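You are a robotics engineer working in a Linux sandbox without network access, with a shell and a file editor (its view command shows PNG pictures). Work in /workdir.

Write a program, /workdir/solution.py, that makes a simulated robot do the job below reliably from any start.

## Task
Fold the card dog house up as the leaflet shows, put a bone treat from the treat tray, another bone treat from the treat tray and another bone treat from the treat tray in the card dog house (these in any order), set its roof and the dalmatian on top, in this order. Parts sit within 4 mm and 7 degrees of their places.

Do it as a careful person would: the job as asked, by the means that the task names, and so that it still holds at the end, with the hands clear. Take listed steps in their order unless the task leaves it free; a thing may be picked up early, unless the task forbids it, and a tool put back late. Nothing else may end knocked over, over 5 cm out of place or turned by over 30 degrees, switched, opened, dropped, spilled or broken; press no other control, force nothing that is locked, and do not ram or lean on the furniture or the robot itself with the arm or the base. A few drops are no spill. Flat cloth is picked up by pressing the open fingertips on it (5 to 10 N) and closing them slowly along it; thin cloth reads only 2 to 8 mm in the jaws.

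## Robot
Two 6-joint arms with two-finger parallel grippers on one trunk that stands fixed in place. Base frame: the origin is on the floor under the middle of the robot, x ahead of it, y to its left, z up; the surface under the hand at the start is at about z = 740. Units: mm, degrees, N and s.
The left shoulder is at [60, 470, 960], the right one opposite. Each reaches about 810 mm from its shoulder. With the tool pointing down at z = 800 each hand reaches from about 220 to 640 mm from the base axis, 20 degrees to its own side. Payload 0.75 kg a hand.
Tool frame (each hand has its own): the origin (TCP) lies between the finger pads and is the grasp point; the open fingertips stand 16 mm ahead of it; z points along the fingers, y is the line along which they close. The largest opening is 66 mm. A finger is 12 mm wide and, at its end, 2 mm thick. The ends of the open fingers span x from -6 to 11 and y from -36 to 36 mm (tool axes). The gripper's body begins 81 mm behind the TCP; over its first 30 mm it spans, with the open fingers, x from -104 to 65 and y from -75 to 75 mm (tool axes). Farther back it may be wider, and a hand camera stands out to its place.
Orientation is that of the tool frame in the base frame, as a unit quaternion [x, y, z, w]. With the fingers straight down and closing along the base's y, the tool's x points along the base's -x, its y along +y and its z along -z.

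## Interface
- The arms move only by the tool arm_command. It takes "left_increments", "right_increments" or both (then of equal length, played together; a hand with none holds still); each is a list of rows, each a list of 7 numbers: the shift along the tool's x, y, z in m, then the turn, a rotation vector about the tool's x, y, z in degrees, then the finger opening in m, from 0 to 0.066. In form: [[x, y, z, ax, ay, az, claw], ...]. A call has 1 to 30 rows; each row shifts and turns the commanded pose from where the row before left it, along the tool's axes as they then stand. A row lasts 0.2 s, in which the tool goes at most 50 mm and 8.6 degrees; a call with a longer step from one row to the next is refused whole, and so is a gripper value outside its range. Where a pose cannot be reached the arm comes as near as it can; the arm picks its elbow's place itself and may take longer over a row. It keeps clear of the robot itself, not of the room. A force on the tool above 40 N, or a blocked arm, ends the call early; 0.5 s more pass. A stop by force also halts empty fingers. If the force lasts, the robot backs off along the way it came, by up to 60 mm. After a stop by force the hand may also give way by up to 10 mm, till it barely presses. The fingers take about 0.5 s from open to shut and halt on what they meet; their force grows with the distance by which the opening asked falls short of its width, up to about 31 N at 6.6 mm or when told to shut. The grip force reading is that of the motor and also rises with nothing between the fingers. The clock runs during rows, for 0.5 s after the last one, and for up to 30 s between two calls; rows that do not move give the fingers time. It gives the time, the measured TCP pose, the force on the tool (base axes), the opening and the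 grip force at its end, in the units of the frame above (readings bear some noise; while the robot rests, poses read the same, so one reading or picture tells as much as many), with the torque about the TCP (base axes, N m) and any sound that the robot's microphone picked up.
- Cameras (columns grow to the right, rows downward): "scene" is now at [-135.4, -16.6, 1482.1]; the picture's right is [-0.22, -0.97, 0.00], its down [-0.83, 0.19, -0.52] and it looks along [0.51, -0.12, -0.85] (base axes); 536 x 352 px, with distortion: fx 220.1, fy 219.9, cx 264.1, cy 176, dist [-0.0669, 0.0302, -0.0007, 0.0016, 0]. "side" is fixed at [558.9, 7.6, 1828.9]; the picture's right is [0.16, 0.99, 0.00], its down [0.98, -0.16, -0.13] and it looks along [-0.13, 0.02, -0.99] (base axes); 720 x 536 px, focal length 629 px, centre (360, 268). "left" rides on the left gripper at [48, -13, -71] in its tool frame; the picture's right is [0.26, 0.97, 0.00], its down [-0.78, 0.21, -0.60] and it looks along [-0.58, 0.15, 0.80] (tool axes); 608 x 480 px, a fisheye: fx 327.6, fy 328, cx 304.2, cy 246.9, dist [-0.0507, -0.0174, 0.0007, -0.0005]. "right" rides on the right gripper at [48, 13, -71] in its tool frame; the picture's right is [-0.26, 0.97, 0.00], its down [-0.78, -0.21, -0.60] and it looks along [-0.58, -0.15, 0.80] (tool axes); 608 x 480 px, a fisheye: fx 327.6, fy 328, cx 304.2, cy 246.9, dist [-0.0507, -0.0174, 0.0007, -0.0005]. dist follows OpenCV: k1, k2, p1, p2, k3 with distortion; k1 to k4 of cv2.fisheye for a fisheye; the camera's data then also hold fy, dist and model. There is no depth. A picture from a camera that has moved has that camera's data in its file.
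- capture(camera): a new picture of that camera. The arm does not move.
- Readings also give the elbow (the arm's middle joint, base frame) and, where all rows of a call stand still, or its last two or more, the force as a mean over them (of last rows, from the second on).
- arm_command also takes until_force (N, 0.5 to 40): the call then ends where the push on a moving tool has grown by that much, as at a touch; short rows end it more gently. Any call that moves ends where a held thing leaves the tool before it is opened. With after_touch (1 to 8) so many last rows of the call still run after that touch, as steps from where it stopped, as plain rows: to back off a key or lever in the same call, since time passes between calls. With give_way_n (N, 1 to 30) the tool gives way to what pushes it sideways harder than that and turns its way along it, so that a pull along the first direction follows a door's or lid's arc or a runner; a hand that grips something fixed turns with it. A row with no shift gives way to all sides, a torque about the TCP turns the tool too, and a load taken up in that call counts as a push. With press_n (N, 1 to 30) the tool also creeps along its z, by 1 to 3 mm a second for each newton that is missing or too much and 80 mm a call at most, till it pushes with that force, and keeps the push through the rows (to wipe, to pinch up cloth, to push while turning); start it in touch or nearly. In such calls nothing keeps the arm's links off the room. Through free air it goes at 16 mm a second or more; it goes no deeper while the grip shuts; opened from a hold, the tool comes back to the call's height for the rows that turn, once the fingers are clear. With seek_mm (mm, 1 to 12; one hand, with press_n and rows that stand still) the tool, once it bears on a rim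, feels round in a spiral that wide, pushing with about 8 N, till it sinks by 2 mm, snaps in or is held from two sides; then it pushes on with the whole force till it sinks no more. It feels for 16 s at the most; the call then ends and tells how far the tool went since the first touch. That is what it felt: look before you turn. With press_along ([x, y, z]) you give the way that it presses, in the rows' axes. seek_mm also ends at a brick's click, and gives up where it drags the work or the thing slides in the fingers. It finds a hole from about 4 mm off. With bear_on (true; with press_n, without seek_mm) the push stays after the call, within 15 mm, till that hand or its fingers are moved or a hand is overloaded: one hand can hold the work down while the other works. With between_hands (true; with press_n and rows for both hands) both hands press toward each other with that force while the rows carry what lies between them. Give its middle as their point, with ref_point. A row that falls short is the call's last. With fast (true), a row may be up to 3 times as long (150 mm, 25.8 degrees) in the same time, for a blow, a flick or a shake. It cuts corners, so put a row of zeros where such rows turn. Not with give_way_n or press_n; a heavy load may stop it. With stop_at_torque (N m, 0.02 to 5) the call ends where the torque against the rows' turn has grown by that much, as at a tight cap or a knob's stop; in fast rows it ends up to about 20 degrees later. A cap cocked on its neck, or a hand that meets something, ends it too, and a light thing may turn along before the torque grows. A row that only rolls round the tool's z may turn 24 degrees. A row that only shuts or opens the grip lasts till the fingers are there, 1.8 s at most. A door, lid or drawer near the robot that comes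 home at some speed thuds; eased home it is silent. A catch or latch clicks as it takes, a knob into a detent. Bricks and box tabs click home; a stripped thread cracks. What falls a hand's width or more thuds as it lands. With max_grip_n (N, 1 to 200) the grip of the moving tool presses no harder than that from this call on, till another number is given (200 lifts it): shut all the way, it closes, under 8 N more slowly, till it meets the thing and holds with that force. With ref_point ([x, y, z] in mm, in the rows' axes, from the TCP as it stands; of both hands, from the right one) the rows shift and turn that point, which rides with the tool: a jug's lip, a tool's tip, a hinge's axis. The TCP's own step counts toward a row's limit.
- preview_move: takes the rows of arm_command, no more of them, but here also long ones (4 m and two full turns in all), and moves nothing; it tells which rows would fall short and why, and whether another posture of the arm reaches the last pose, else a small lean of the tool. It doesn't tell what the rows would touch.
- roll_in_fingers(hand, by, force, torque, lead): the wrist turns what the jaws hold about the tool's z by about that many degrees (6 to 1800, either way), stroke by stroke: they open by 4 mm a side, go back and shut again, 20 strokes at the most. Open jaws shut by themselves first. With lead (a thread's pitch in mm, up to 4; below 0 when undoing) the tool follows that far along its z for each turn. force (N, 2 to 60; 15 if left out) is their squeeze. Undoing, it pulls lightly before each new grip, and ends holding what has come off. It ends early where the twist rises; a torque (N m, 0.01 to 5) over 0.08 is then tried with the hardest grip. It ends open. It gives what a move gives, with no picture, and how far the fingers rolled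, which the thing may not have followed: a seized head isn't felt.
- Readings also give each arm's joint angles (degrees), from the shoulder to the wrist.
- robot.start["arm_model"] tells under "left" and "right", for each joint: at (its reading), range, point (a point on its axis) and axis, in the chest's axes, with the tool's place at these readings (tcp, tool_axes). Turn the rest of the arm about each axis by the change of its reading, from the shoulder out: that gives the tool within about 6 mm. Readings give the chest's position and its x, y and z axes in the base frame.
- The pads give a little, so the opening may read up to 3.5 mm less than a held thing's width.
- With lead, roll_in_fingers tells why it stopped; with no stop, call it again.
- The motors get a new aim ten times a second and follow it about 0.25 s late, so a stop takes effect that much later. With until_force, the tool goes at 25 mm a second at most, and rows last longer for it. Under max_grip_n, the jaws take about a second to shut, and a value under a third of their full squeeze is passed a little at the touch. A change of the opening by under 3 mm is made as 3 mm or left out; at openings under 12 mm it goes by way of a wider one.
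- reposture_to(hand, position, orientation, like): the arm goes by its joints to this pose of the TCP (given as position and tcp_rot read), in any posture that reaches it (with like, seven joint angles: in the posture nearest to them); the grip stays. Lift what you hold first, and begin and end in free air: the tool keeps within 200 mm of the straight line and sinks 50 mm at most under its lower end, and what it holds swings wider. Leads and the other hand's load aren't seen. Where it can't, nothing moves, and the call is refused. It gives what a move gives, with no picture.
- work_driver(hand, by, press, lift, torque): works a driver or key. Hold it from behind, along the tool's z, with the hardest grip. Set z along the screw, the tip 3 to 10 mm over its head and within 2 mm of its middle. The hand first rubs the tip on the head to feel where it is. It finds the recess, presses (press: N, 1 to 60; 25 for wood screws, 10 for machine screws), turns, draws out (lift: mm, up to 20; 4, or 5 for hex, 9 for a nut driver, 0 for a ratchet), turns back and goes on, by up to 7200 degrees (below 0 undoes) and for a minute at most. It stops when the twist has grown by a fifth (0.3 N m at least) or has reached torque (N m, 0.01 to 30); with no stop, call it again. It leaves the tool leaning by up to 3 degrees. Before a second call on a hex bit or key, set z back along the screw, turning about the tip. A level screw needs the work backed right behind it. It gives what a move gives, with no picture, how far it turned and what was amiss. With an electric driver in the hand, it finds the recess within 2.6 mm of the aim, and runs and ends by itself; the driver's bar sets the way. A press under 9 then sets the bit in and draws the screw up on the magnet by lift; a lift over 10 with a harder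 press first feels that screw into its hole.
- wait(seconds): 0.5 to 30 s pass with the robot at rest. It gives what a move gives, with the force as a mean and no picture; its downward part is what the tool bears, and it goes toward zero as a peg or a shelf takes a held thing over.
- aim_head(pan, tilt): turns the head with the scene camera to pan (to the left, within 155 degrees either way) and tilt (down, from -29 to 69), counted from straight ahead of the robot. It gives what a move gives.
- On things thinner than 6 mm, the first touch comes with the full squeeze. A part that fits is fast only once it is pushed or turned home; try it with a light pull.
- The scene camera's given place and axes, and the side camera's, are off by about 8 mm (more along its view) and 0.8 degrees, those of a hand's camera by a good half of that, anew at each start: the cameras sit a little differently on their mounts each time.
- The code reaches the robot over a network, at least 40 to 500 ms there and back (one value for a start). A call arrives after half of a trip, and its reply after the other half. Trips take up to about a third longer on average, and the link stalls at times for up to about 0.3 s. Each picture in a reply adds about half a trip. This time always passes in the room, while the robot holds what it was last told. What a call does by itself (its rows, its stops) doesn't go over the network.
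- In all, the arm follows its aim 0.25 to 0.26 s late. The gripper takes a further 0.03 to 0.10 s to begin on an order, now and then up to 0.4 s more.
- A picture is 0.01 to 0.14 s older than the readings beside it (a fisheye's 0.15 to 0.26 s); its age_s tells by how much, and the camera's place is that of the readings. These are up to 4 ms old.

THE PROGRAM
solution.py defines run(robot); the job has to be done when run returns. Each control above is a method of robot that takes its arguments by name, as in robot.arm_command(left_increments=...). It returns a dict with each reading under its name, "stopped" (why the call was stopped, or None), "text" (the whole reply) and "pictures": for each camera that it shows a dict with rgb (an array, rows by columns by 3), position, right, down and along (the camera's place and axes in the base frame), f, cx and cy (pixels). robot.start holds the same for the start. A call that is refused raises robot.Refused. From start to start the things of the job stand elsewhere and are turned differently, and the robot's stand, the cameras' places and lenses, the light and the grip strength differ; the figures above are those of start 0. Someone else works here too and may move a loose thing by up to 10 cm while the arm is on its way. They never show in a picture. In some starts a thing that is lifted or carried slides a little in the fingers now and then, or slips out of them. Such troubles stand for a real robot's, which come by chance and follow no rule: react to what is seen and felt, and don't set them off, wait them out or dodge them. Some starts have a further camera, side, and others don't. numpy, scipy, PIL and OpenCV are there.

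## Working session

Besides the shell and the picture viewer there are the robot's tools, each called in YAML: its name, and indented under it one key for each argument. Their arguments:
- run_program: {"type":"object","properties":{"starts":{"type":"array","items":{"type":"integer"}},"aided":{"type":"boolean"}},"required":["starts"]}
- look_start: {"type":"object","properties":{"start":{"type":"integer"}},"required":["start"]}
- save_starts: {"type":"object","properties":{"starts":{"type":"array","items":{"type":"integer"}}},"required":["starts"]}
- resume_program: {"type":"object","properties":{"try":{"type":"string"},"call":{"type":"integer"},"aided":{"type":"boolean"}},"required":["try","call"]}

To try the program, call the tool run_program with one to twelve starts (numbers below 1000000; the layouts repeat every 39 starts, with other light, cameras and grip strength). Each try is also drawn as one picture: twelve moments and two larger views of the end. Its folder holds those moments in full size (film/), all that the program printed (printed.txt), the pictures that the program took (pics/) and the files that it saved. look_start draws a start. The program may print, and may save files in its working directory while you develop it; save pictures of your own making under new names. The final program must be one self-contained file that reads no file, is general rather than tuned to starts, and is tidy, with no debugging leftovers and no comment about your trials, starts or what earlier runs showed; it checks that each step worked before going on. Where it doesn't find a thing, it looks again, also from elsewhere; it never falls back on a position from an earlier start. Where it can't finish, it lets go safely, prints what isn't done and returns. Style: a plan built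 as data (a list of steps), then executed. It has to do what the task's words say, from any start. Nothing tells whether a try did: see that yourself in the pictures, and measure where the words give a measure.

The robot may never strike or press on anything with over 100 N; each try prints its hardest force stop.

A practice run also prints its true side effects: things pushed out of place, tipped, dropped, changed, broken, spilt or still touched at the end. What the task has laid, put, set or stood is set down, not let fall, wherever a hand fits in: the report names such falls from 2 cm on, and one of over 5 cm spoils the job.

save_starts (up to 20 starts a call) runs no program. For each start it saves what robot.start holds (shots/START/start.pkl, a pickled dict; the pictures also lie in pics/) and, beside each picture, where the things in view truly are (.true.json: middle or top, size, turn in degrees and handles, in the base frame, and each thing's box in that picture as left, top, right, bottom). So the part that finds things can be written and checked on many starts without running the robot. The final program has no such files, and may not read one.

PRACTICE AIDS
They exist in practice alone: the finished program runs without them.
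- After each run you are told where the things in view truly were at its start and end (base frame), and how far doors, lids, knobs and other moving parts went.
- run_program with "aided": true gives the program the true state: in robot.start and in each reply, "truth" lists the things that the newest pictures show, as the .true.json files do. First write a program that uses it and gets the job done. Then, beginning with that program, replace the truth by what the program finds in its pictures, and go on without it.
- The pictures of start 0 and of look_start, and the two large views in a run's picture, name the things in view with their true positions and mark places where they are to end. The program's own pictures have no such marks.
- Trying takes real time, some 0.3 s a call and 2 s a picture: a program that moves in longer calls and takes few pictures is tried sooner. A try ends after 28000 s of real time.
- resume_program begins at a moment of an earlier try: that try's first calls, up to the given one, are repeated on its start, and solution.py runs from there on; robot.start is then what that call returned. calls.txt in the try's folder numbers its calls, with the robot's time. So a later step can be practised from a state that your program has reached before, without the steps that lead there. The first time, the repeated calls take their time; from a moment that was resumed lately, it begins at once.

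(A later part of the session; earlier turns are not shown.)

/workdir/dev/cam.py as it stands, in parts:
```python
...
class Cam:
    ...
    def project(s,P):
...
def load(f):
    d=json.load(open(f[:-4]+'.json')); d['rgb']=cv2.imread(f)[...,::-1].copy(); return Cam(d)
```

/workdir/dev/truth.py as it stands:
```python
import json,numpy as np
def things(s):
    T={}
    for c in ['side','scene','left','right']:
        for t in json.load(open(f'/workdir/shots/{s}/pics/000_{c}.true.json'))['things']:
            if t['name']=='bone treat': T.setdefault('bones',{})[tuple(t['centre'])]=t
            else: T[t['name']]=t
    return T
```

View /workdir/v/r4.png

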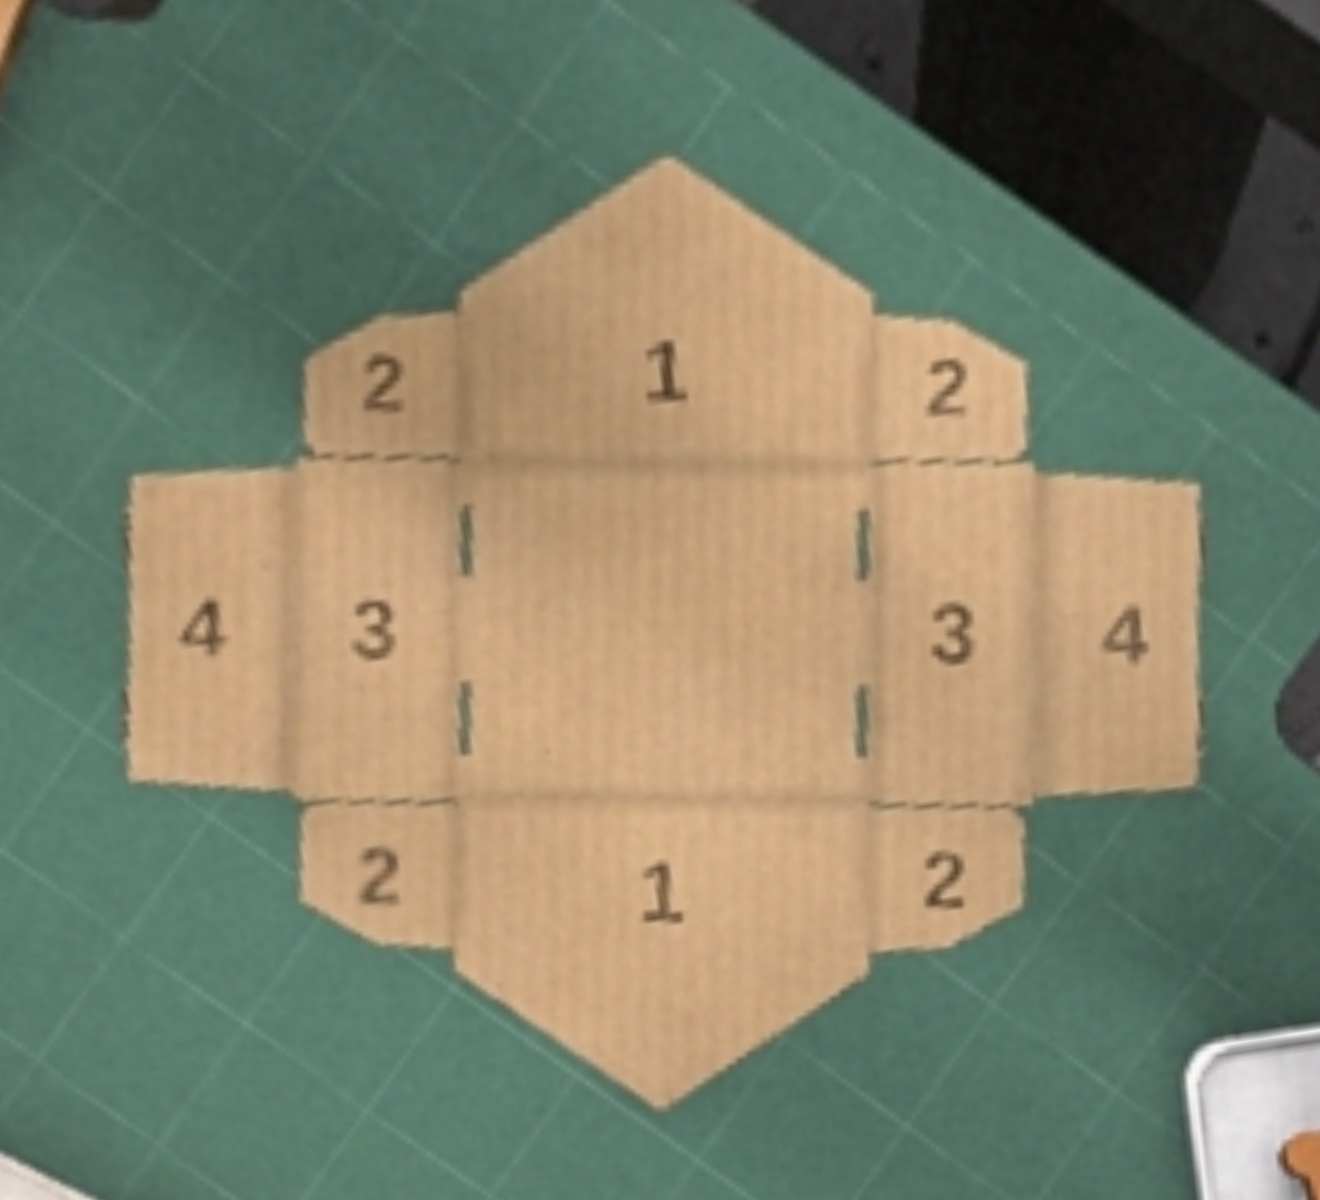

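```bash
cd /workdir; cat > dev/kin.py <<'E'
import numpy as np
from scipy.spatial.transform import Rotation as Rot
def rz(a): return Rot.from_euler('z',a,degrees=True).as_matrix()
def ry(a): return Rot.from_euler('y',a,degrees=True).as_matrix()
def rx(a): return Rot.from_euler('x',a,degrees=True).as_matrix()
def unit(v): v=np.asarray(v,float); return v/np.linalg.norm(v)
SIDE={'left':1,'right':-1}
UPPER,FORE,HAND,BEND=305.9,300.0,200.0,11.23
def fk(h,q):
    s=SIDE[h]; q=[q[0],q[1],q[3],q[4],q[5],q[6]] if len(q)==7 else q
    R=rz(-s*q[0])@ry(q[1]); p=np.array([60,470*s,960.])+R@[59.55,0,300]
    R=R@ry(q[2]); p=p+R@[0,0,FORE]
    R=R@rz(-s*q[3])@ry(q[4])@rz(-s*q[5])
    return p+R@[0,0,HAND],R
def ik(h,p,R,flip=False):
    s=SIDE[h]; w=p-HAND*R[:,2]-[60,470*s,960.]
    d=np.linalg.norm(w); az=np.degrees(np.arctan2(w[1],w[0]))
    dd=min(d,UPPER+FORE-.01)
    a=np.degrees(np.arccos((UPPER**2+dd*dd-FORE**2)/(2*UPPER*dd)))
    e=180-np.degrees(np.arccos((UPPER**2+FORE**2-dd*dd)/(2*UPPER*FORE)))
    q2=np.degrees(np.arccos(w[2]/d))-a-BEND; q3=e+BEND
    M=(rz(az)@ry(q2+q3)).T@R
    q5=np.degrees(np.arccos(np.clip(M[2,2],-1,1))); q4=np.degrees(np.arctan2(M[1,2],M[0,2])); q6=np.degrees(np.arctan2(M[2,1],-M[2,0]))
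    if flip: q5,q4,q6=-q5,(q4+360)%360-180,(q6+360)%360-180
    return np.array([-s*az,q2,q3,-s*q4,q5,-s*q6]),d
def tool(z,x):
    z=unit(z); x=np.asarray(x,float); x=unit(x-z*(x@z)); return np.column_stack([x,np.cross(z,x),z])
E
cat > dev/t.py <<'E'
from kin import *
import pickle
np.set_printoptions(precision=2,suppress=True)
for s in (0,1,2):
  d=pickle.load(open(f'shots/{s}/start.pkl','rb'))
  for h in SIDE:
    q=d['arm_model'][h]['at']; p,R=fk(h,q); Rm=Rot.from_quat(d[h+'_tcp_rot']).as_matrix()
    print(p-d[h+'_position'],Rot.from_matrix(R.T@Rm).as_rotvec(degrees=True),ik(h,np.array(d[h+'_position']),Rm),q)
for h in SIDE:
  T=[]
  for s in range(39):
    d=pickle.load(open(f'shots/{s}/start.pkl','rb')); c=d['pictures'][h]; Rm=Rot.from_quat(d[h+'_tcp_rot']).as_matrix()
    T.append([*((c['position']-d[h+'_position'])@Rm),*(c['along']@Rm*100),*(c['right']@Rm*100),c['f'],c['cx'],c['cy'],c['dist'][0]*100,*c['rgb'].shape[:2]])
  print(np.mean(T,0),np.std(T,0))
T=[]
for s in range(39):
    d=pickle.load(open(f'shots/{s}/start.pkl','rb')); c=d['pictures']['scene']
    T.append([*c['position'],c['f'],*d['head pan, tilt'],*c['rgb'].shape[:2],*d['chest position'],*d['arm_model']['left']['point'][1]])
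print(np.mean(T,0),np.std(T,0))
E
python3 dev/t.py
python3 - <<'E'
import cv2,numpy as np
ims=[]
for s in (0,1,2,3,4,5):
    im=cv2.imread(f'/workdir/shots/{s}/pics/000_left.png')[120:300,120:480]
    ims.append(cv2.resize((255*(im/255)**0.6).astype(np.uint8),None,fx=1.5,fy=1.5))
cv2.imwrite('/workdir/v/a.png',np.vstack([np.hstack(ims[:3]),np.hstack(ims[3:])]))
E
```

```text
[ 0.02  0.05 -0.15] [-0.   -0.04 -0.08] (array([40.2 ,  5.83, 91.72, -0.07, 83.25, 40.1 ]), np.float64(462.4792821702306)) [40.18, 5.86, 0.0, 91.71, -0.04, 83.27, 39.99]
[-0.05 -0.13 -0.37] [ 0.05 -0.13 -0.03] (array([ 62.51,  28.65,  51.74,  -0.12, 100.57,  62.14]), np.float64(568.4296686202703)) [62.45, 28.63, 0.0, 51.85, 0.02, 100.51, 62.14]
[-0.1  -0.07 -0.17] [ 0.02 -0.11 -0.12] (array([51.89, 16.17, 78.26, -0.07, 86.39, 51.66]), np.float64(505.1625031511176)) [51.87, 16.24, 0.01, 78.19, 0.01, 86.48, 51.52]
[-0.34  0.08 -0.23] [ 0.02 -0.1  -0.04] (array([43.31, 18.25, 82.53, -0.11, 80.11, 42.98]), np.float64(492.35937036917323)) [43.31, 18.27, 0.0, 82.54, -0.03, 80.14, 43.01]
[-0.   -0.13 -0.29] [ 0.05 -0.08 -0.04] (array([59.93, 10.39, 74.92,  0.05, 95.51, 59.71]), np.float64(514.6998232306964)) [59.92, 10.48, 0.0, 74.85, 0.09, 95.58, 59.66]
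[ 0.14 -0.09 -0.34] [-0.03 -0.    0.04] (array([61.51, 22.16, 60.21, -0.03, 98.4 , 61.28]), np.float64(551.4037270290718)) [61.5, 22.18, 0.0, 60.23, -0.04, 98.39, 61.23]
[ 48.19 -12.76 -69.94 -57.66  15.27  80.26  25.6   96.67  -0.   327.6
 304.2  246.9   -5.07 480.   608.  ] [0.62 0.24 0.55 0.1  0.1  0.07 0.1  0.03 0.13 0.   0.   0.   0.   0.
 0.  ]
[ 47.99  12.69 -71.06 -57.62 -15.33  80.28 -25.66  96.65   0.04 327.6
 304.2  246.9   -5.07 480.   608.  ] [0.35 0.34 0.23 0.1  0.09 0.07 0.1  0.03 0.11 0.   0.   0.   0.   0.
 0.  ]
[-127.3    -6.51 1490.68  250.3    -4.72   52.48  352.    536.     -0.01
    0.01  959.99   60.    470.      0.  ] [ 7.06 11.5   8.01 24.06  8.26  5.82  0.    0.    0.09  0.1   0.1   0.
  0.    0.  ]
```

View /workdir/v/a.png

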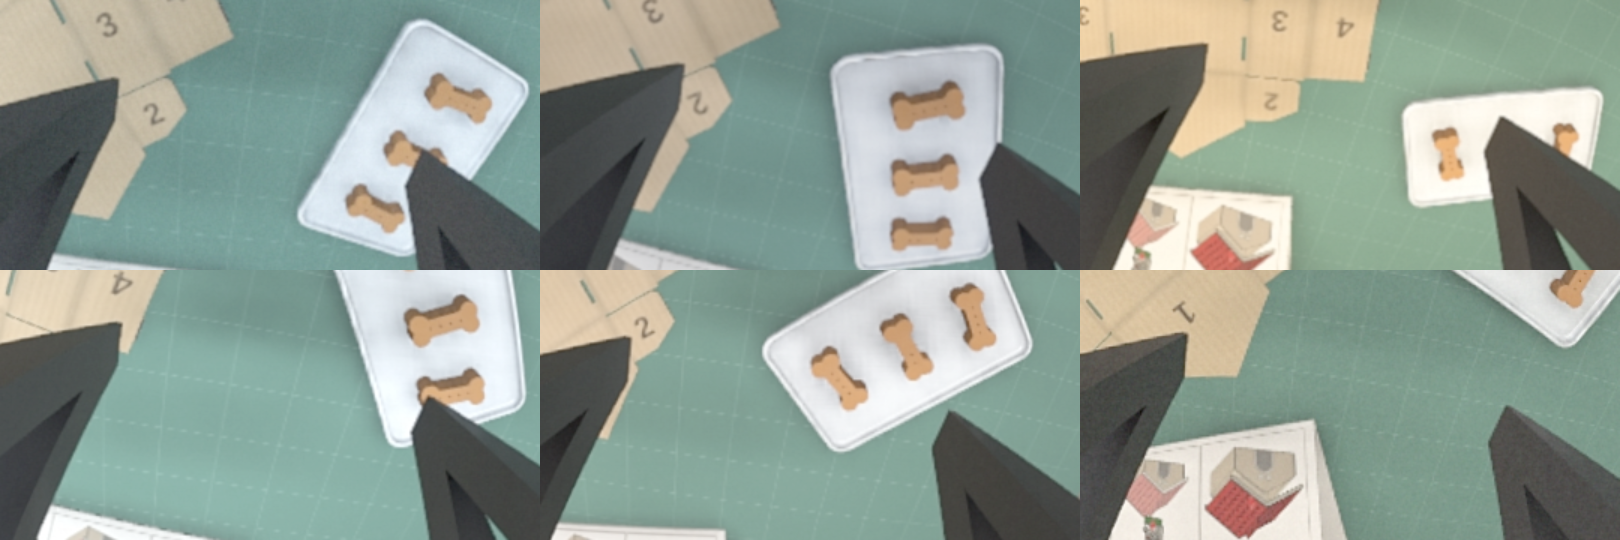

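```bash
cd /workdir; cat > dev/bot.py <<'E'
import pickle,time
np.set_printoptions(precision=1, suppress=True, linewidth=200)
DOWN = np.array([[-1.,0,0],[0,1,0],[0,0,-1]])
class Bot:
    def __init__(s, robot):
        s.r=robot; s.last=robot.start
        s.cmd={h:s.meas(h) for h in SIDE}
        s.grip={h:s.last[h+'_gripper_width'] for h in SIDE}
        s.log=[]
    def meas(s,h):
        return np.array(s.last[h+'_position'],float), Rot.from_quat(s.last[h+'_tcp_rot']).as_matrix()
    def rows(s,h,way,step=40,turn=8):
        p0,R0=s.cmd[h]; g0=s.grip[h]; out=[]
        for w in way:
            p=np.array(w[0],float); R=w[1] if len(w)>1 and w[1] is not None else R0; g=w[2] if len(w)>2 and w[2] is not None else g0
            q,d=ik(h,p,R)
            if d>603 or q[4]>125 or abs(q[3])>174 or abs(q[5])>174 or q[1]>69: print('LIMIT',h,p,q,d)
            rv=Rot.from_matrix(R0.T@R).as_rotvec(degrees=True)
            n=max(1,int(np.ceil(max(np.linalg.norm(p-p0)/step,np.linalg.norm(rv)/turn))))
            Rc=R0
            for i in range(n):
                out.append([*(Rc.T@(p-p0)/n/1000),*(rv/n),min(g,66)/1000])
                Rc=Rc@Rot.from_rotvec(rv/n,degrees=True).as_matrix()
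            p0,R0,g0=p,R,g
        s.cmd[h]=(p0,R0); s.grip[h]=g0
        return out
    def path(s,h,way,step=40,turn=8,still=0,tag='',**kw):
        rows=s.rows(h,way,step,turn)
        rows+=[[0]*6+[rows[-1][6]]]*still
        for i in range(0,len(rows),30):
            s.last=s.r.arm_command(**{h+'_increments':[[float(x) for x in r] for r in rows[i:i+30]]},**kw)
            if s.last['stopped']: break
        s.show(h,tag)
        if s.last['stopped'] or 'press_n' in kw: s.cmd[h]=(s.meas(h)[0],s.cmd[h][1])
        return s.last
    def go(s,h,p,R=None,g=None,**kw): return s.path(h,[(p,R,g)],**kw)
    def by(s,h,d,R=None,g=None,**kw): return s.go(h,s.cmd[h][0]+d,R,g,**kw)
    def show(s,h,tag=''):
        p,R=s.meas(h); pc,Rc=s.cmd[h]
        print('t%.0f'%s.last['clock'],tag,h[0],pc,'e',p-pc,'F',s.last[h+'_ft_force'],'g',s.last[h+'_gripper_width'],str(s.last['stopped'] or '')[:60],s.last.get('sound',''))
    def cap(s,c,tag=''):
        r=s.r.capture(camera=c); cam=Cam(r['pictures'][c]); s.truth=r.get('truth')
        s.log.append(dict(cam=c,tag=tag,pic={k:v for k,v in r['pictures'][c].items()},truth=s.truth,state={k:v for k,v in s.last.items() if k not in('pictures','truth')}))
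        return cam
    def save(s): pickle.dump(s.log,open('log.pkl','wb'))
E
cat > dev/mk.sh <<'E'
#!/bin/bash
cd /workdir/dev; cat kin.py cam.py bot.py "$@" | grep -v '^from \(cam\|kin\|bot\|fit\) import' > ../solution.py
E
chmod +x dev/mk.sh
cat > dev/e2.py <<'E'
def run(robot):
    b=Bot(robot)
    print(type(robot.start['truth']), str(robot.start['truth'])[:300])
    b.go('left',[330,130,930],DOWN)
    Rr=tool([0.15,1,-0.25],[0,0,1])   # camera on top, looking +y and down
    Rr=tool([0.1,0.8,-0.6],[0,-1,-1])
    b.go('right',[320,-130,1000],DOWN)
    b.go('right',[320,-30,940],rz(0)@tool([0.1,0.6,-0.8],[-1,0,0]))
    b.go('right',[320,-20,920],Rr)
    b.cap('right'); b.cap('scene')
    b.go('left',[330,130,930],rz(-45)@DOWN); b.cap('right')
    b.go('left',[330,130,930],rz(-90)@DOWN); b.cap('right'); b.cap('scene'); b.cap('side')
    for g in (50,30,12,0):
        b.go('left',[330,130,930],g=g,still=3); b.cap('left')
    b.cap('right')
    b.go('left',[330,130,930],rz(0)@DOWN); b.cap('right')
    b.save()
E
dev/mk.sh e2.py
```

```text
(no output)
```

run_program:
  starts: [30]
  aided: true

```text
start 30: the program ran to its end; ended at 22 s after 23 calls; force stops 0; side effects: none; picture: runs/005_start30/film.png
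truly, at the start (base frame, mm): card dog house middle [395.0, -55.0, 741.0], turned 28.0 degrees; bone treat middle [463.0, 232.0, 753.0], turned -134.0 degrees; card dog house inside top [394.0, -51.0, 742.0], turned 28.0 degrees; bone treat middle [421.0, 278.0, 753.0], turned -141.0 degrees; bone treat middle [505.0, 186.0, 753.0], turned -127.0 degrees; red dog house roof middle [457.0, -481.0, 792.0], turned 96.0 degrees; stamped dalmatian middle [295.0, -465.0, 804.0], turned -71.0 degrees; card dog house left front ear middle [351.0, -169.0, 741.0], turned to -0.0 degrees (shut 90.0, open 0.0); card dog house left outer wall middle [310.0, -100.0, 741.0], turned to 0.0 degrees (shut 90.0, open 0.0); card dog house left wall top middle [285.0, -114.0, 741.0], turned to -0.0 degrees (shut 90.0, open 0.0); card dog house left inner wall middle [260.0, -127.0, 741.0], turned to -0.0 degrees (shut 90.0, open 0.0); card dog house front gable middle [441.0, -141.0, 741.0], turned to -0.0 degrees (shut 90.0, open 0.0); card dog house left back ear middle [276.0, -27.0, 741.0], turned to 0.0 degrees (shut 90.0, open 0.0); card dog house back gable middle [350.0, 32.0, 741.0], turned to -0.0 degrees (shut 90.0, open 0.0); card dog house right back ear middle [440.0, 60.0, 741.0], turned to 0.0 degrees (shut 90.0, open 0.0); card dog house right front ear middle [515.0, -82.0, 741.0], turned to 0.0 degrees (shut 90.0, open 0.0)
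truly, at the end (base frame, mm): card dog house middle [395.0, -55.0, 741.0], turned 28.0 degrees; bone treat middle [463.0, 232.0, 753.0], turned -134.0 degrees; card dog house inside top [394.0, -51.0, 742.0], turned 28.0 degrees; bone treat middle [421.0, 278.0, 753.0], turned -141.0 degrees; bone treat middle [505.0, 186.0, 753.0], turned -127.0 degrees; red dog house roof middle [457.0, -481.0, 792.0], turned 96.0 degrees; stamped dalmatian middle [295.0, -465.0, 804.0], turned -71.0 degrees; card dog house left back ear middle [276.0, -27.0, 741.0], turned to 0.0 degrees (shut 90.0, open 0.0); card dog house back gable middle [350.0, 32.0, 741.0], turned to -0.0 degrees (shut 90.0, open 0.0); card dog house left outer wall middle [310.0, -100.0, 741.0], turned to 0.0 degrees (shut 90.0, open 0.0); card dog house left wall top middle [285.0, -114.0, 741.0], turned to -0.0 degrees (shut 90.0, open 0.0); card dog house left inner wall middle [260.0, -127.0, 741.0], turned to -0.0 degrees (shut 90.0, open 0.0); card dog house right back ear middle [440.0, 60.0, 741.0], turned to 0.0 degrees (shut 90.0, open 0.0); card dog house left front ear middle [351.0, -169.0, 741.0], turned to -0.0 degrees (shut 90.0, open 0.0); card dog house right outer wall middle [481.0, -9.0, 741.0], turned to 0.0 degrees (shut 90.0, open 0.0); card dog house front gable middle [441.0, -141.0, 741.0], turned to -0.0 degrees (shut 90.0, open 0.0)
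truly, parts that move: card dog house left front ear turns from 90 (shut) to 0 (open) degrees: -0 at the start, -0 to -0 on the way, -0 at the end; card dog house left outer wall turns from 90 (shut) to 0 (open) degrees: 0 at the start, 0 to 0 on the way, 0 at the end; card dog house left wall top turns from 90 (shut) to 0 (open) degrees: -0 at the start, -0 to -0 on the way, -0 at the end; card dog house left inner wall turns from 90 (shut) to 0 (open) degrees: -0 at the start, -0 to -0 on the way, -0 at the end; card dog house front gable turns from 90 (shut) to 0 (open) degrees: -0 at the start, -0 to -0 on the way, -0 at the end; card dog house left back ear turns from 90 (shut) to 0 (open) degrees: 0 at the start, 0 to 0 on the way, 0 at the end; card dog house back gable turns from 90 (shut) to 0 (open) degrees: -0 at the start, -0 to -0 on the way, -0 at the end; card dog house right back ear turns from 90 (shut) to 0 (open) degrees: 0 at the start, 0 to 0 on the way, 0 at the end
<class 'list'> [{'name': 'card dog house', 'centre': [395.0, -55.0, 741.0], 'size': [141.0, 112.0, 2.0], 'yaw': 28.0, 'tilt': 0, 'foot_top_z': [740.0, 742.0]}, {'name': 'bone treat', 'centre': [463.0, 232.0, 753.0], 'size': [53.0, 25.0, 17.0], 'yaw': -134.0, 'tilt': 0, 'foot_top_z': [745.0, 762.0]}, {'name': 'card
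t1  l [330. 130. 930.] e [-2.  -1.7 -3.3] F [3.9, -5.2, -0.1] g 66.1  
t2  r [ 320. -130. 1000.] e [0.6 0.9 6. ] F [0.8, -0.4, 1.4] g 66.1  
t4  r [320. -30. 940.] e [0.7 0.9 6.6] F [0.5, -0.6, 2.4] g 66.1  
t7  r [320. -20. 920.] e [0.8 2.3 6.2] F [-1.3, 0.7, 1.6] g 66.1  
t9  l [330. 130. 930.] e [-1.9 -0.7 -3.8] F [1.3, -1.2, -0.9] g 66.1  
t11  l [330. 130. 930.] e [-1.4 -0.2 -3.7] F [1.8, -2.6, -1.0] g 66.1  
t13  l [330. 130. 930.] e [-1.3  0.  -3.5] F [2.1, -2.5, 0.1] g 50.0  
t15  l [330. 130. 930.] e [-1.2  0.  -3.4] F [2.1, -3.1, 0.2] g 30.1  
t17  l [330. 130. 930.] e [-1.   0.3 -3.2] F [0.5, -1.2, -1.2] g 12.1  
t19  l [330. 130. 930.] e [-0.8  0.4 -3. ] F [3.0, -2.4, -0.3] g 0.0  
t22  l [330. 130. 930.] e [-0.7 -0.1 -2.7] F [0.2, -1.5, -0.6] g 0.0
```

```bash
cd /workdir; P=runs/005_start30/pics; ls $P | grep png | tr '\n' ' '; python3 - <<'E'
import cv2,glob,numpy as np
fs=sorted(glob.glob('/workdir/runs/005_start30/pics/*_right.png'))[1:]
ims=[cv2.imread(f)[::-1,::-1] for f in fs]+[cv2.resize(cv2.imread(sorted(glob.glob('/workdir/runs/005_start30/pics/*_scene.png'))[1])[0:160,150:353],(608,480),interpolation=cv2.INTER_CUBIC)]
ims=[(255*(im/255)**0.55).astype(np.uint8) for im in ims]
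cv2.imwrite('/workdir/v/a.png',np.vstack([np.hstack(ims[:3]),np.hstack(ims[3:6])]))
E
```

```text
000_left.png 000_right.png 000_scene.png 000_side.png 006_right.png 007_scene.png 009_right.png 011_right.png 012_scene.png 013_side.png 015_left.png 017_left.png 020_left.png 022_left.png 023_right.png 026_right.png 
```

View /workdir/v/a.png

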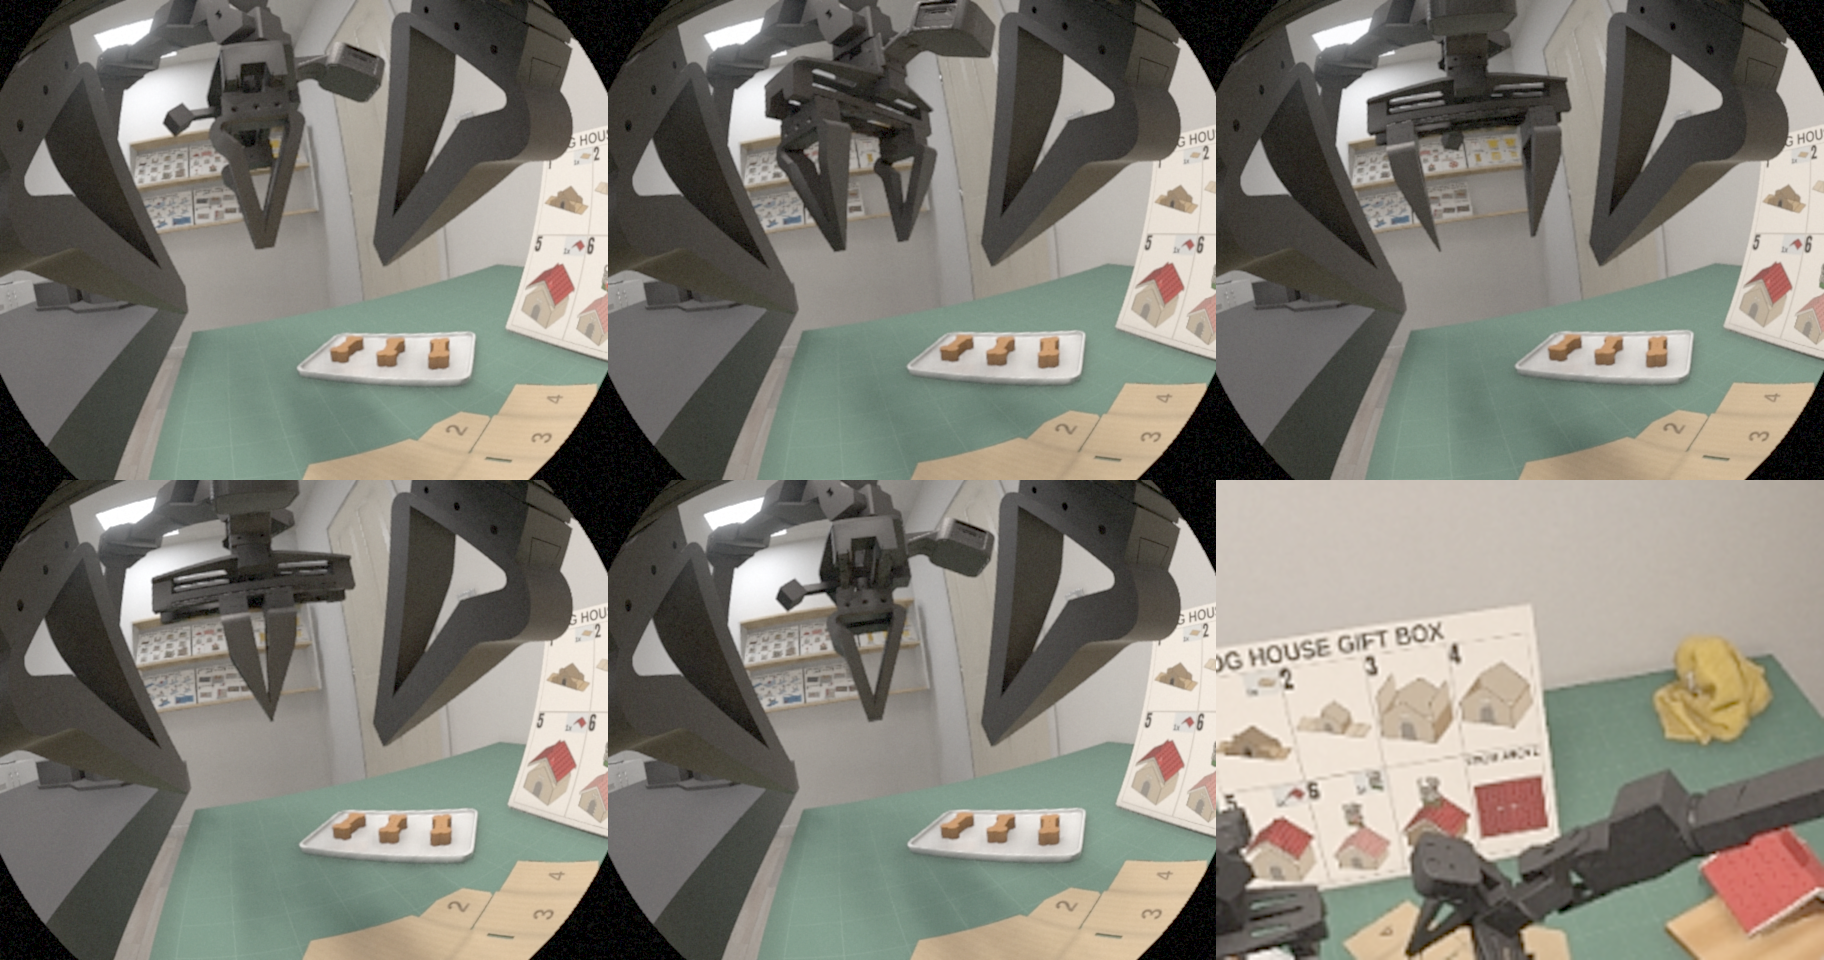

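```bash
cd /workdir; cat > dev/fit.py <<'E'
from kin import *
from cam import *
from scipy.optimize import least_squares
from scipy.ndimage import map_coordinates, gaussian_filter1d
def rv2m(v): return cv2.Rodrigues(np.radians(np.asarray(v,float)))[0]
def m2rv(R): return Rot.from_matrix(R).as_rotvec(degrees=True)
def sample(img,uv):
    uv=uv.astype(np.float32)
    return cv2.remap(img,uv[...,0],uv[...,1],cv2.INTER_LINEAR,borderMode=cv2.BORDER_CONSTANT)
def moved(cam,p,R):
    c=Cam.__new__(Cam); c.__dict__.update(cam.__dict__); c.p,c.R=np.asarray(p,float),R; return c
MOUNT={h:(np.array([48.,-13*s,-71]),np.array([[.2560*s,.9667,0],[-.7760,.2055*s,-.5963],[-.5765,.1527*s,.8027]]).T) for h,s in SIDE.items()}
def finger_lines(F,g):
    xh,xl,a,b,c,d,t0,y0,zt=F; P=[];N=[]
    for sg in (1,-1):
        s=np.arange(2,26,1.5); o=np.ones_like(s)
        P.append(np.stack([xh+a*s,sg*(g/2+y0+t0+b*s),zt-s],1)); N.append(np.outer(o,[.7,.7*sg,.3]))
        s=np.arange(2,44,2.5); o=np.ones_like(s)
        P.append(np.stack([xl-c*s,sg*(g/2+y0+d*s),zt-s],1)); N.append(np.outer(o,[-1,0,.3]))
        s=np.linspace(.15,.85,8); o=np.ones_like(s)
        P.append(np.stack([xl+(xh-xl)*s,sg*(g/2+y0)*o,zt*o],1)); N.append(np.outer(o,[0,0,1]))
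    T=[np.gradient(p,axis=0) for p in P]
    return np.vstack(P),np.vstack(T),np.vstack(N)
def normals(cam,P,T,N):
    uv=cam.project(P); t=cam.project(P+.1*T)-uv; n=np.stack([-t[:,1],t[:,0]],1); n/=np.linalg.norm(n,axis=1,keepdims=True)+1e-12
    sg=np.sign(np.sum((cam.project(P+.1*N)-uv)*n,1)); return uv,n*sg[:,None]
def peak(score,s):
    i=np.clip(score.argmax(1),1,len(s)-2); r=np.arange(len(i)); a,b,c=score[r,i-1],score[r,i],score[r,i+1]
    return s[i]+(s[1]-s[0])*np.clip(.5*(a-c)/np.minimum(a-2*b+c,-1e-9),-1,1),b,i
def finger_edges(cam,F,g,rng):
    grey=cv2.GaussianBlur(cam.rgb.astype(np.float32).mean(2),(0,0),.7)
    P,T,N=finger_lines(F,g); uv,n=normals(cam,P,T,N)
    s=np.arange(-rng,rng+.01,.5); prof=sample(grey,uv[:,None]+n[:,None]*s[:,None])
    gr=gaussian_filter1d(prof,1.5,axis=1,order=1,mode='nearest')*2
    inner=sample(grey,uv[:,None]+n[:,None]*(s[:,None]-3))
    off,val,_=peak(gr*(1/(1+(inner/55)**4)),s)
    return uv+n*off[:,None],n,val>5
def finger_coarse(cam,F,g):
    grey=np.log(cv2.GaussianBlur(cam.rgb.astype(np.float32).mean(2),(0,0),1.5)+10).clip(0,np.log(85))
    P,T,N=finger_lines(F,g); uv,n=normals(cam,P,T,N)
    best=np.zeros(3)
    for st,k in((1.5,8),(.5,3)):
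        r=np.arange(-k,k+1)*st; D=np.stack(np.meshgrid(r,r,r),-1).reshape(-1,3)+best
        U=cam.project(P[None]-D[:,None])
        best=D[(sample(grey,U+3*n)-sample(grey,U-3*n)).sum(1).argmax()]
    return best
E
cat > dev/fing.py <<'E'
from fit import *
np.set_printoptions(precision=2,suppress=True,linewidth=200)
F=np.array([5.,-5,.3,.35,.3,.03,1,0,16])
D=[]
for s in range(39):
    d=pickle.load(open(f'shots/{s}/start.pkl','rb'))
    for h in SIDE:
        c=moved(Cam(d['pictures'][h]),*MOUNT[h]); D.append(dict(h=h,c=c,g=d[h+'_gripper_width'],key=(s,h)))
for l in pickle.load(open('runs/005_start30/log.pkl','rb')):
    if l['cam']=='left' and l['state']['left_gripper_width']>40: D.append(dict(h='left',c=moved(Cam(l['pic']),*MOUNT['left']),g=l['state']['left_gripper_width'],key=(30,'left')))
keys=sorted({d['key'] for d in D}); X=np.zeros((len(keys),6))
def cam(d,x): return moved(d['c'],d['c'].p+x[:3],rv2m(x[3:])@d['c'].R)
for it in range(6):
    for d in D:
        k=keys.index(d['key'])
        if it<2 and d['g']>60: X[k,:3]=finger_coarse(d['c'],F,d['g']); X[k,3:]=0
        d['e']=finger_edges(cam(d,X[k]),F,d['g'],6 if it<3 else 3)
    def res(d,F,x):
        uv,n,ok=d['e']; return (np.sum((cam(d,x).project(finger_lines(F,d['g'])[0])-uv)*n,1)/.4)[ok]
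    for _ in range(4):
        nP=9+6*len(keys); H=np.zeros((nP,nP)); G=np.zeros(nP); rr=[]
        for d in D:
            k=keys.index(d['key']); v=np.r_[F,X[k]]; r=res(d,F,X[k]); rr.append(r)
            J=np.stack([(res(d,(v+e)[:9],(v+e)[9:])-r)/1e-3 for e in np.eye(15)*1e-3],1); w=1/(1+r*r/4)/6
            ix=np.r_[0:9,9+6*k:15+6*k]; H[np.ix_(ix,ix)]+=J.T@(J*w[:,None]); G[ix]+=J.T@(w*r)
        pw=np.r_[np.zeros(9),np.tile([1/9]*3+[1/.09]*3,len(keys))]
        st=-np.linalg.solve(H+np.diag(pw+1e-3),G+pw*np.r_[F,X.ravel()]); F=F+st[:9]; X=X+st[9:].reshape(-1,6)
    print(F,np.median(np.abs(np.concatenate(rr)))*.4,X.mean(0),X.std(0))
print(np.abs(X).max(0),[round(float(np.mean(np.abs(r)<2.5)*len(r))) for r in rr])
ims=[]
for d in D[:4]+D[-2:]:
    c=cam(d,X[keys.index(d['key'])]); im=cv2.resize((255*(c.rgb[...,::-1]/255)**.6).astype(np.uint8),None,fx=1.5,fy=1.5)
    for u in c.project(finger_lines(F,d['g'])[0]): cv2.circle(im,tuple(np.round((u+.5)*1.5-.5).astype(int)),1,(0,0,255),-1)
    ims.append(im[170:560,170:760])
cv2.imwrite('v/a.png',np.vstack([np.hstack(ims[:3]),np.hstack(ims[3:])]))
E
ls runs/005_start30; time python3 dev/fing.py
```

```text
calls.txt
film
film.png
log.pkl
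pics
printed.txt
solution.py
[ 7.8  -1.77  0.21  0.42  0.35  0.09  2.47 -0.48 14.65] 0.11310921688647729 [ 0.   -0.04 -0.   -0.04  0.    0.01] [3.29 2.71 4.22 0.15 0.12 0.21]
[ 7.56 -1.89  0.21  0.41  0.36  0.1   2.78 -0.49 15.15] 0.09860952552284996 [-0.   -0.04  0.   -0.05 -0.    0.01] [3.3  2.72 4.35 0.17 0.13 0.24]
[ 7.36 -2.17  0.21  0.41  0.35  0.1   2.71 -0.31 15.64] 0.09737905993580882 [ 0.   -0.04  0.   -0.05 -0.    0.01] [3.31 2.72 4.38 0.17 0.14 0.24]
[ 7.4  -2.12  0.21  0.41  0.35  0.1   2.72 -0.35 15.55] 0.09618044903473923 [ 0.   -0.04  0.   -0.05 -0.    0.01] [3.31 2.72 4.38 0.17 0.14 0.24]
[ 7.39 -2.13  0.21  0.41  0.35  0.1   2.71 -0.34 15.57] 0.09552623029584997 [ 0.   -0.04  0.   -0.05 -0.    0.01] [3.31 2.72 4.38 0.17 0.14 0.24]
[ 7.39 -2.13  0.21  0.41  0.35  0.1   2.71 -0.34 15.57] 0.09703469514385557 [ 0.   -0.04  0.   -0.05 -0.    0.01] [3.31 2.72 4.38 0.17 0.14 0.24]
[ 8.83  6.51 10.96  0.42  0.34  0.64] [82, 81, 82, 82, 82, 82, 81, 82, 82, 81, 82, 73, 82, 81, 81, 78, 82, 78, 81, 80, 82, 82, 82, 81, 82, 82, 82, 81, 82, 82, 82, 82, 40, 80, 82, 82, 82, 82, 80, 77, 82, 82, 80, 81, 82, 81, 79, 82, 82, 80, 82, 82, 75, 82, 80, 81, 82, 82, 82, 82, 82, 81, 82, 82, 77, 80, 81, 82, 81, 82, 82, 82, 82, 81, 82, 82, 82, 82, 82]
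real	0m14.737s
user	0m13.747s
sys	0m1.405s
```

View /workdir/v/a.png

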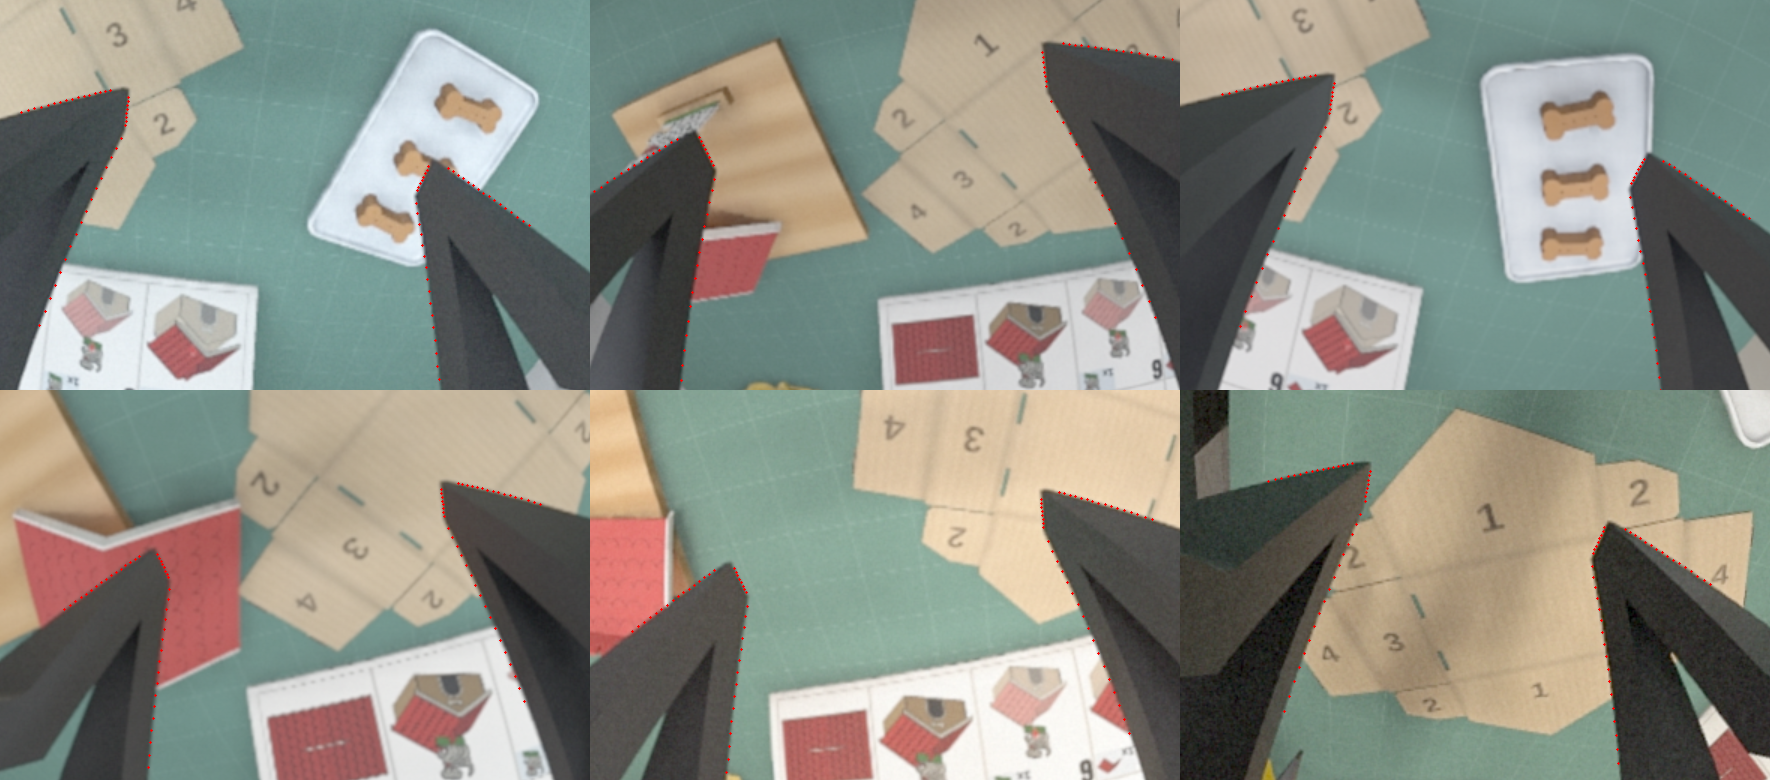

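```bash
cd /workdir; cat >> dev/fit.py <<'E'
FING=np.array([7.39,-2.13,.21,.41,.35,.10,2.71,-.34,15.57])
def calibrate_mount(pic,h,g):
    c0=moved(Cam(pic),*MOUNT[h]); x=np.r_[finger_coarse(c0,FING,g),0,0,0]
    at=lambda x: moved(c0,c0.p+x[:3],rv2m(x[3:])@c0.R)
    P=finger_lines(FING,g)[0]
    for rng in (6,3):
        uv,n,ok=finger_edges(at(x),FING,g,rng)
        f=lambda x: np.r_[(np.sum((at(x).project(P)-uv)*n,1)/.8)[ok],x[:3]/8,x[3:]/.6]
        x=least_squares(f,x,loss='cauchy').x
    c=at(x); return c.p,c.R,int((np.abs(f(x)[:-6])<1).sum())
QUARTER=np.array([(0,159.3),(68.6,112.6),(68.6,106.3),(95,104),(120.3,90.3),(120.3,60),(118,58.3),(122.8,56.3),(122.8,53.3),(127.5,53),(178.3,50.3),(178.3,0)])
def outline_points(step=6):
    P=[];T=[];N=[]
    for sx in(1,-1):
        for sy in(1,-1):
            Q=QUARTER*[sx,sy]
            for a,b in zip(Q[:-1],Q[1:]):
                L=np.linalg.norm(b-a)
                if L<15: continue
                t=(b-a)/L
                for s in np.arange(4,L-2,step): P.append([*(a+t*s),0]); T.append([*t,0]); N.append([-t[1]*sx*sy,t[0]*sx*sy,0])
            for y in np.arange(22,39,4):
                for e in (-1,1): P.append([sx*(66.3+e*1.7),sy*y,0]); T.append([0,1,0]); N.append([-e*sx,0,0])
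    return np.array(P,float),np.array(T,float),np.array(N,float)
def colour_maps(rgb):
    f=cv2.GaussianBlur(rgb.astype(np.float32),(0,0),.8); r,g,b=f[...,0],f[...,1],f[...,2]
    card=((r-g)/(r+g+8)>.015)&((r-b)/(r+b+8)>.06)&(r>70)
    mat=((g-r)/(r+g+8)>.07)&(g>35)
    return card.astype(np.float32),mat.astype(np.float32),f
def fit_flat(cam,p,R,coarse=True):
    """House frame (origin: middle of the base's upper face) in the frame of cam."""
    card,mat,f=colour_maps(cam.rgb); P,T,N=outline_points()
    if coarse:
        sc=cv2.GaussianBlur(card,(0,0),3); sm=cv2.GaussianBlur(mat,(0,0),3); best=(-1,)
        r=np.arange(-40,41,5.); D=np.stack(np.meshgrid(r,r,[0]),-1).reshape(-1,3)
        for a in np.arange(-9,10,3):
            for dz in (-15,0,15):
                Ra=rz(a)@R; A=(P[::3]-5*N[::3])@Ra.T+p+[0,0,dz]; B=(P[::3]+5*N[::3])@Ra.T+p+[0,0,dz]
                s=(sample(sc,cam.project(A+D[:,None]))*sample(sm,cam.project(B+D[:,None]))).sum(1)
                if s.max()>best[0]: best=(s.max(),p+D[s.argmax()]+[0,0,dz],Ra)
        _,p,R=best
    for rng in (20,12,6,3,3):
        uv,n=normals(cam,P@R.T+p,T@R.T,N@R.T)
        s=np.arange(-rng,rng+.01,.5); U=uv[:,None]+n[:,None]*s[:,None]
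        gr=-gaussian_filter1d(sample(f[...,0],U),1.5,axis=1,order=1,mode='nearest')*2
        gate=sample(card,U-3*n[:,None])*np.maximum(sample(mat,U+3*n[:,None]),sample(mat,U+1.5*n[:,None]))
        off,val,_=peak(gr*gate,s); ok=val>5; tgt=uv+n*off[:,None]
        Pz=P.copy(); Pz[((cam.p-p)@R-P)[:,:2].__mul__(N[:,:2]).sum(1)>0,2]=-.5
        fn=lambda x:(np.sum((cam.project(Pz@(rv2m(x[3:])@R).T+p+x[:3])-tgt)*n,1))[ok]
        x=least_squares(fn,np.zeros(6),loss='cauchy',f_scale=max(.5,rng/6)).x; p=p+x[:3]; R=rv2m(x[3:])@R
    r=fn(x)
    return p,R,int((np.abs(r)<1).sum()),float(np.median(np.abs(r)))
E
cat > dev/t.py <<'E'
from fit import *
from truth import *
np.set_printoptions(precision=1,suppress=True,linewidth=200)
ims=[]
for s in range(0,12):
    d=pickle.load(open(f'shots/{s}/start.pkl','rb')); H=things(s)['card dog house']
    for h in SIDE:
        mp,mR,n=calibrate_mount(d['pictures'][h],h,d[h+'_gripper_width'])
        tp,tR=fk(h,d['arm_model'][h]['at']); c=moved(Cam(d['pictures'][h]),tp+tR@mp,tR@mR)
        p0=np.array(H['centre'])+[0,0,1]; R0=rz(H['yaw'])
        p,R,n2,e=fit_flat(c,p0,R0)
        tt=p0+R0@R.T@(tp-p)
        print(s,h,n,n2,round(e,2),'true-read',tt-tp,m2rv(R0@R.T))
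        im=c.rgb[...,::-1].copy()
        for u in c.project(outline_points()[0]@R.T+p): cv2.circle(im,tuple(np.round(u).astype(int)),1,(0,0,255),-1)
        ims.append(im)
cv2.imwrite('v/a.png',np.vstack([np.hstack(ims[:3]),np.hstack(ims[3:6])]))
E
time python3 dev/t.py
```

```text
0 left 82 134 0.13 true-read [ 2.4  6.1 -2.3] [ 1.2  0.4 -6.4]
0 right 81 136 0.12 true-read [ 8.1 -3.9  0.9] [-4.   0.6 -0.5]
1 left 81 121 0.15 true-read [-4.2 -0.4 -2.3] [-2.1  0.9  1. ]
1 right 82 143 0.16 true-read [-1.2  3.2  4.5] [ 3.   2.8 -2.2]
2 left 82 142 0.11 true-read [ 7.2 -0.5 -1.6] [ 1.2 -3.   2.3]
2 right 82 148 0.14 true-read [1.  5.9 1.6] [ 1.9  0.6 -0.8]
3 left 79 74 0.12 true-read [ 1.4 -1.   0.9] [ 1.2 -0.3 -2. ]
3 right 81 151 0.17 true-read [ 3.9 -4.4 -1.4] [-0.8  1.  -2.1]
4 left 82 127 0.14 true-read [ 0.1  5.7 -3.4] [ 2.   1.  -2.6]
4 right 81 140 0.14 true-read [0.2 4.5 1.6] [1.1 1.5 3.7]
5 left 82 111 0.12 true-read [-1.8 -4.4 -1.1] [ 0.1 -2.3 -3.8]
5 right 73 128 0.16 true-read [ 3.5  1.4 -0.6] [-3.4 -1.8 -2.5]
6 left 82 101 0.12 true-read [-2.3  1.4 -1.8] [ 2.5 -0.5  1.7]
6 right 81 105 0.1 true-read [0.9 5.6 0.1] [-1.2 -1.1 -0.1]
7 left 80 131 0.14 true-read [-0.3  2.3 -2. ] [-0.5  0.9  1.9]
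7 right 78 138 0.17 true-read [-0.9  4.   2.7] [ 2.1  0.9 -5. ]
8 left 82 127 0.12 true-read [ 0.3 -3.9 -2.9] [ 1.3 -3.6 -5.9]
8 right 79 149 0.13 true-read [-3.6 12.3  0.6] [ 2.6 -0.3 -0.9]
9 left 79 89 0.14 true-read [ 3.6  1.6 -1.2] [ 3.7 -3.  -0. ]
9 right 80 127 0.19 true-read [-1.   8.3  1.7] [ 1.1 -0.3 -1.1]
10 left 82 130 0.15 true-read [-2.5  4.6 -1.1] [-2.2  3.9  0.8]
10 right 81 140 0.14 true-read [1.8 5.  1.2] [-0.7 -1.4  2. ]
11 left 81 103 0.11 true-read [2.8 6.1 0.3] [ 1.5  1.4 -3.2]
11 right 81 120 0.15 true-read [ 3.6 -0.1 -2.1] [-2.1 -1.   2.3]
real	0m3.541s
user	0m3.439s
sys	0m0.306s
```

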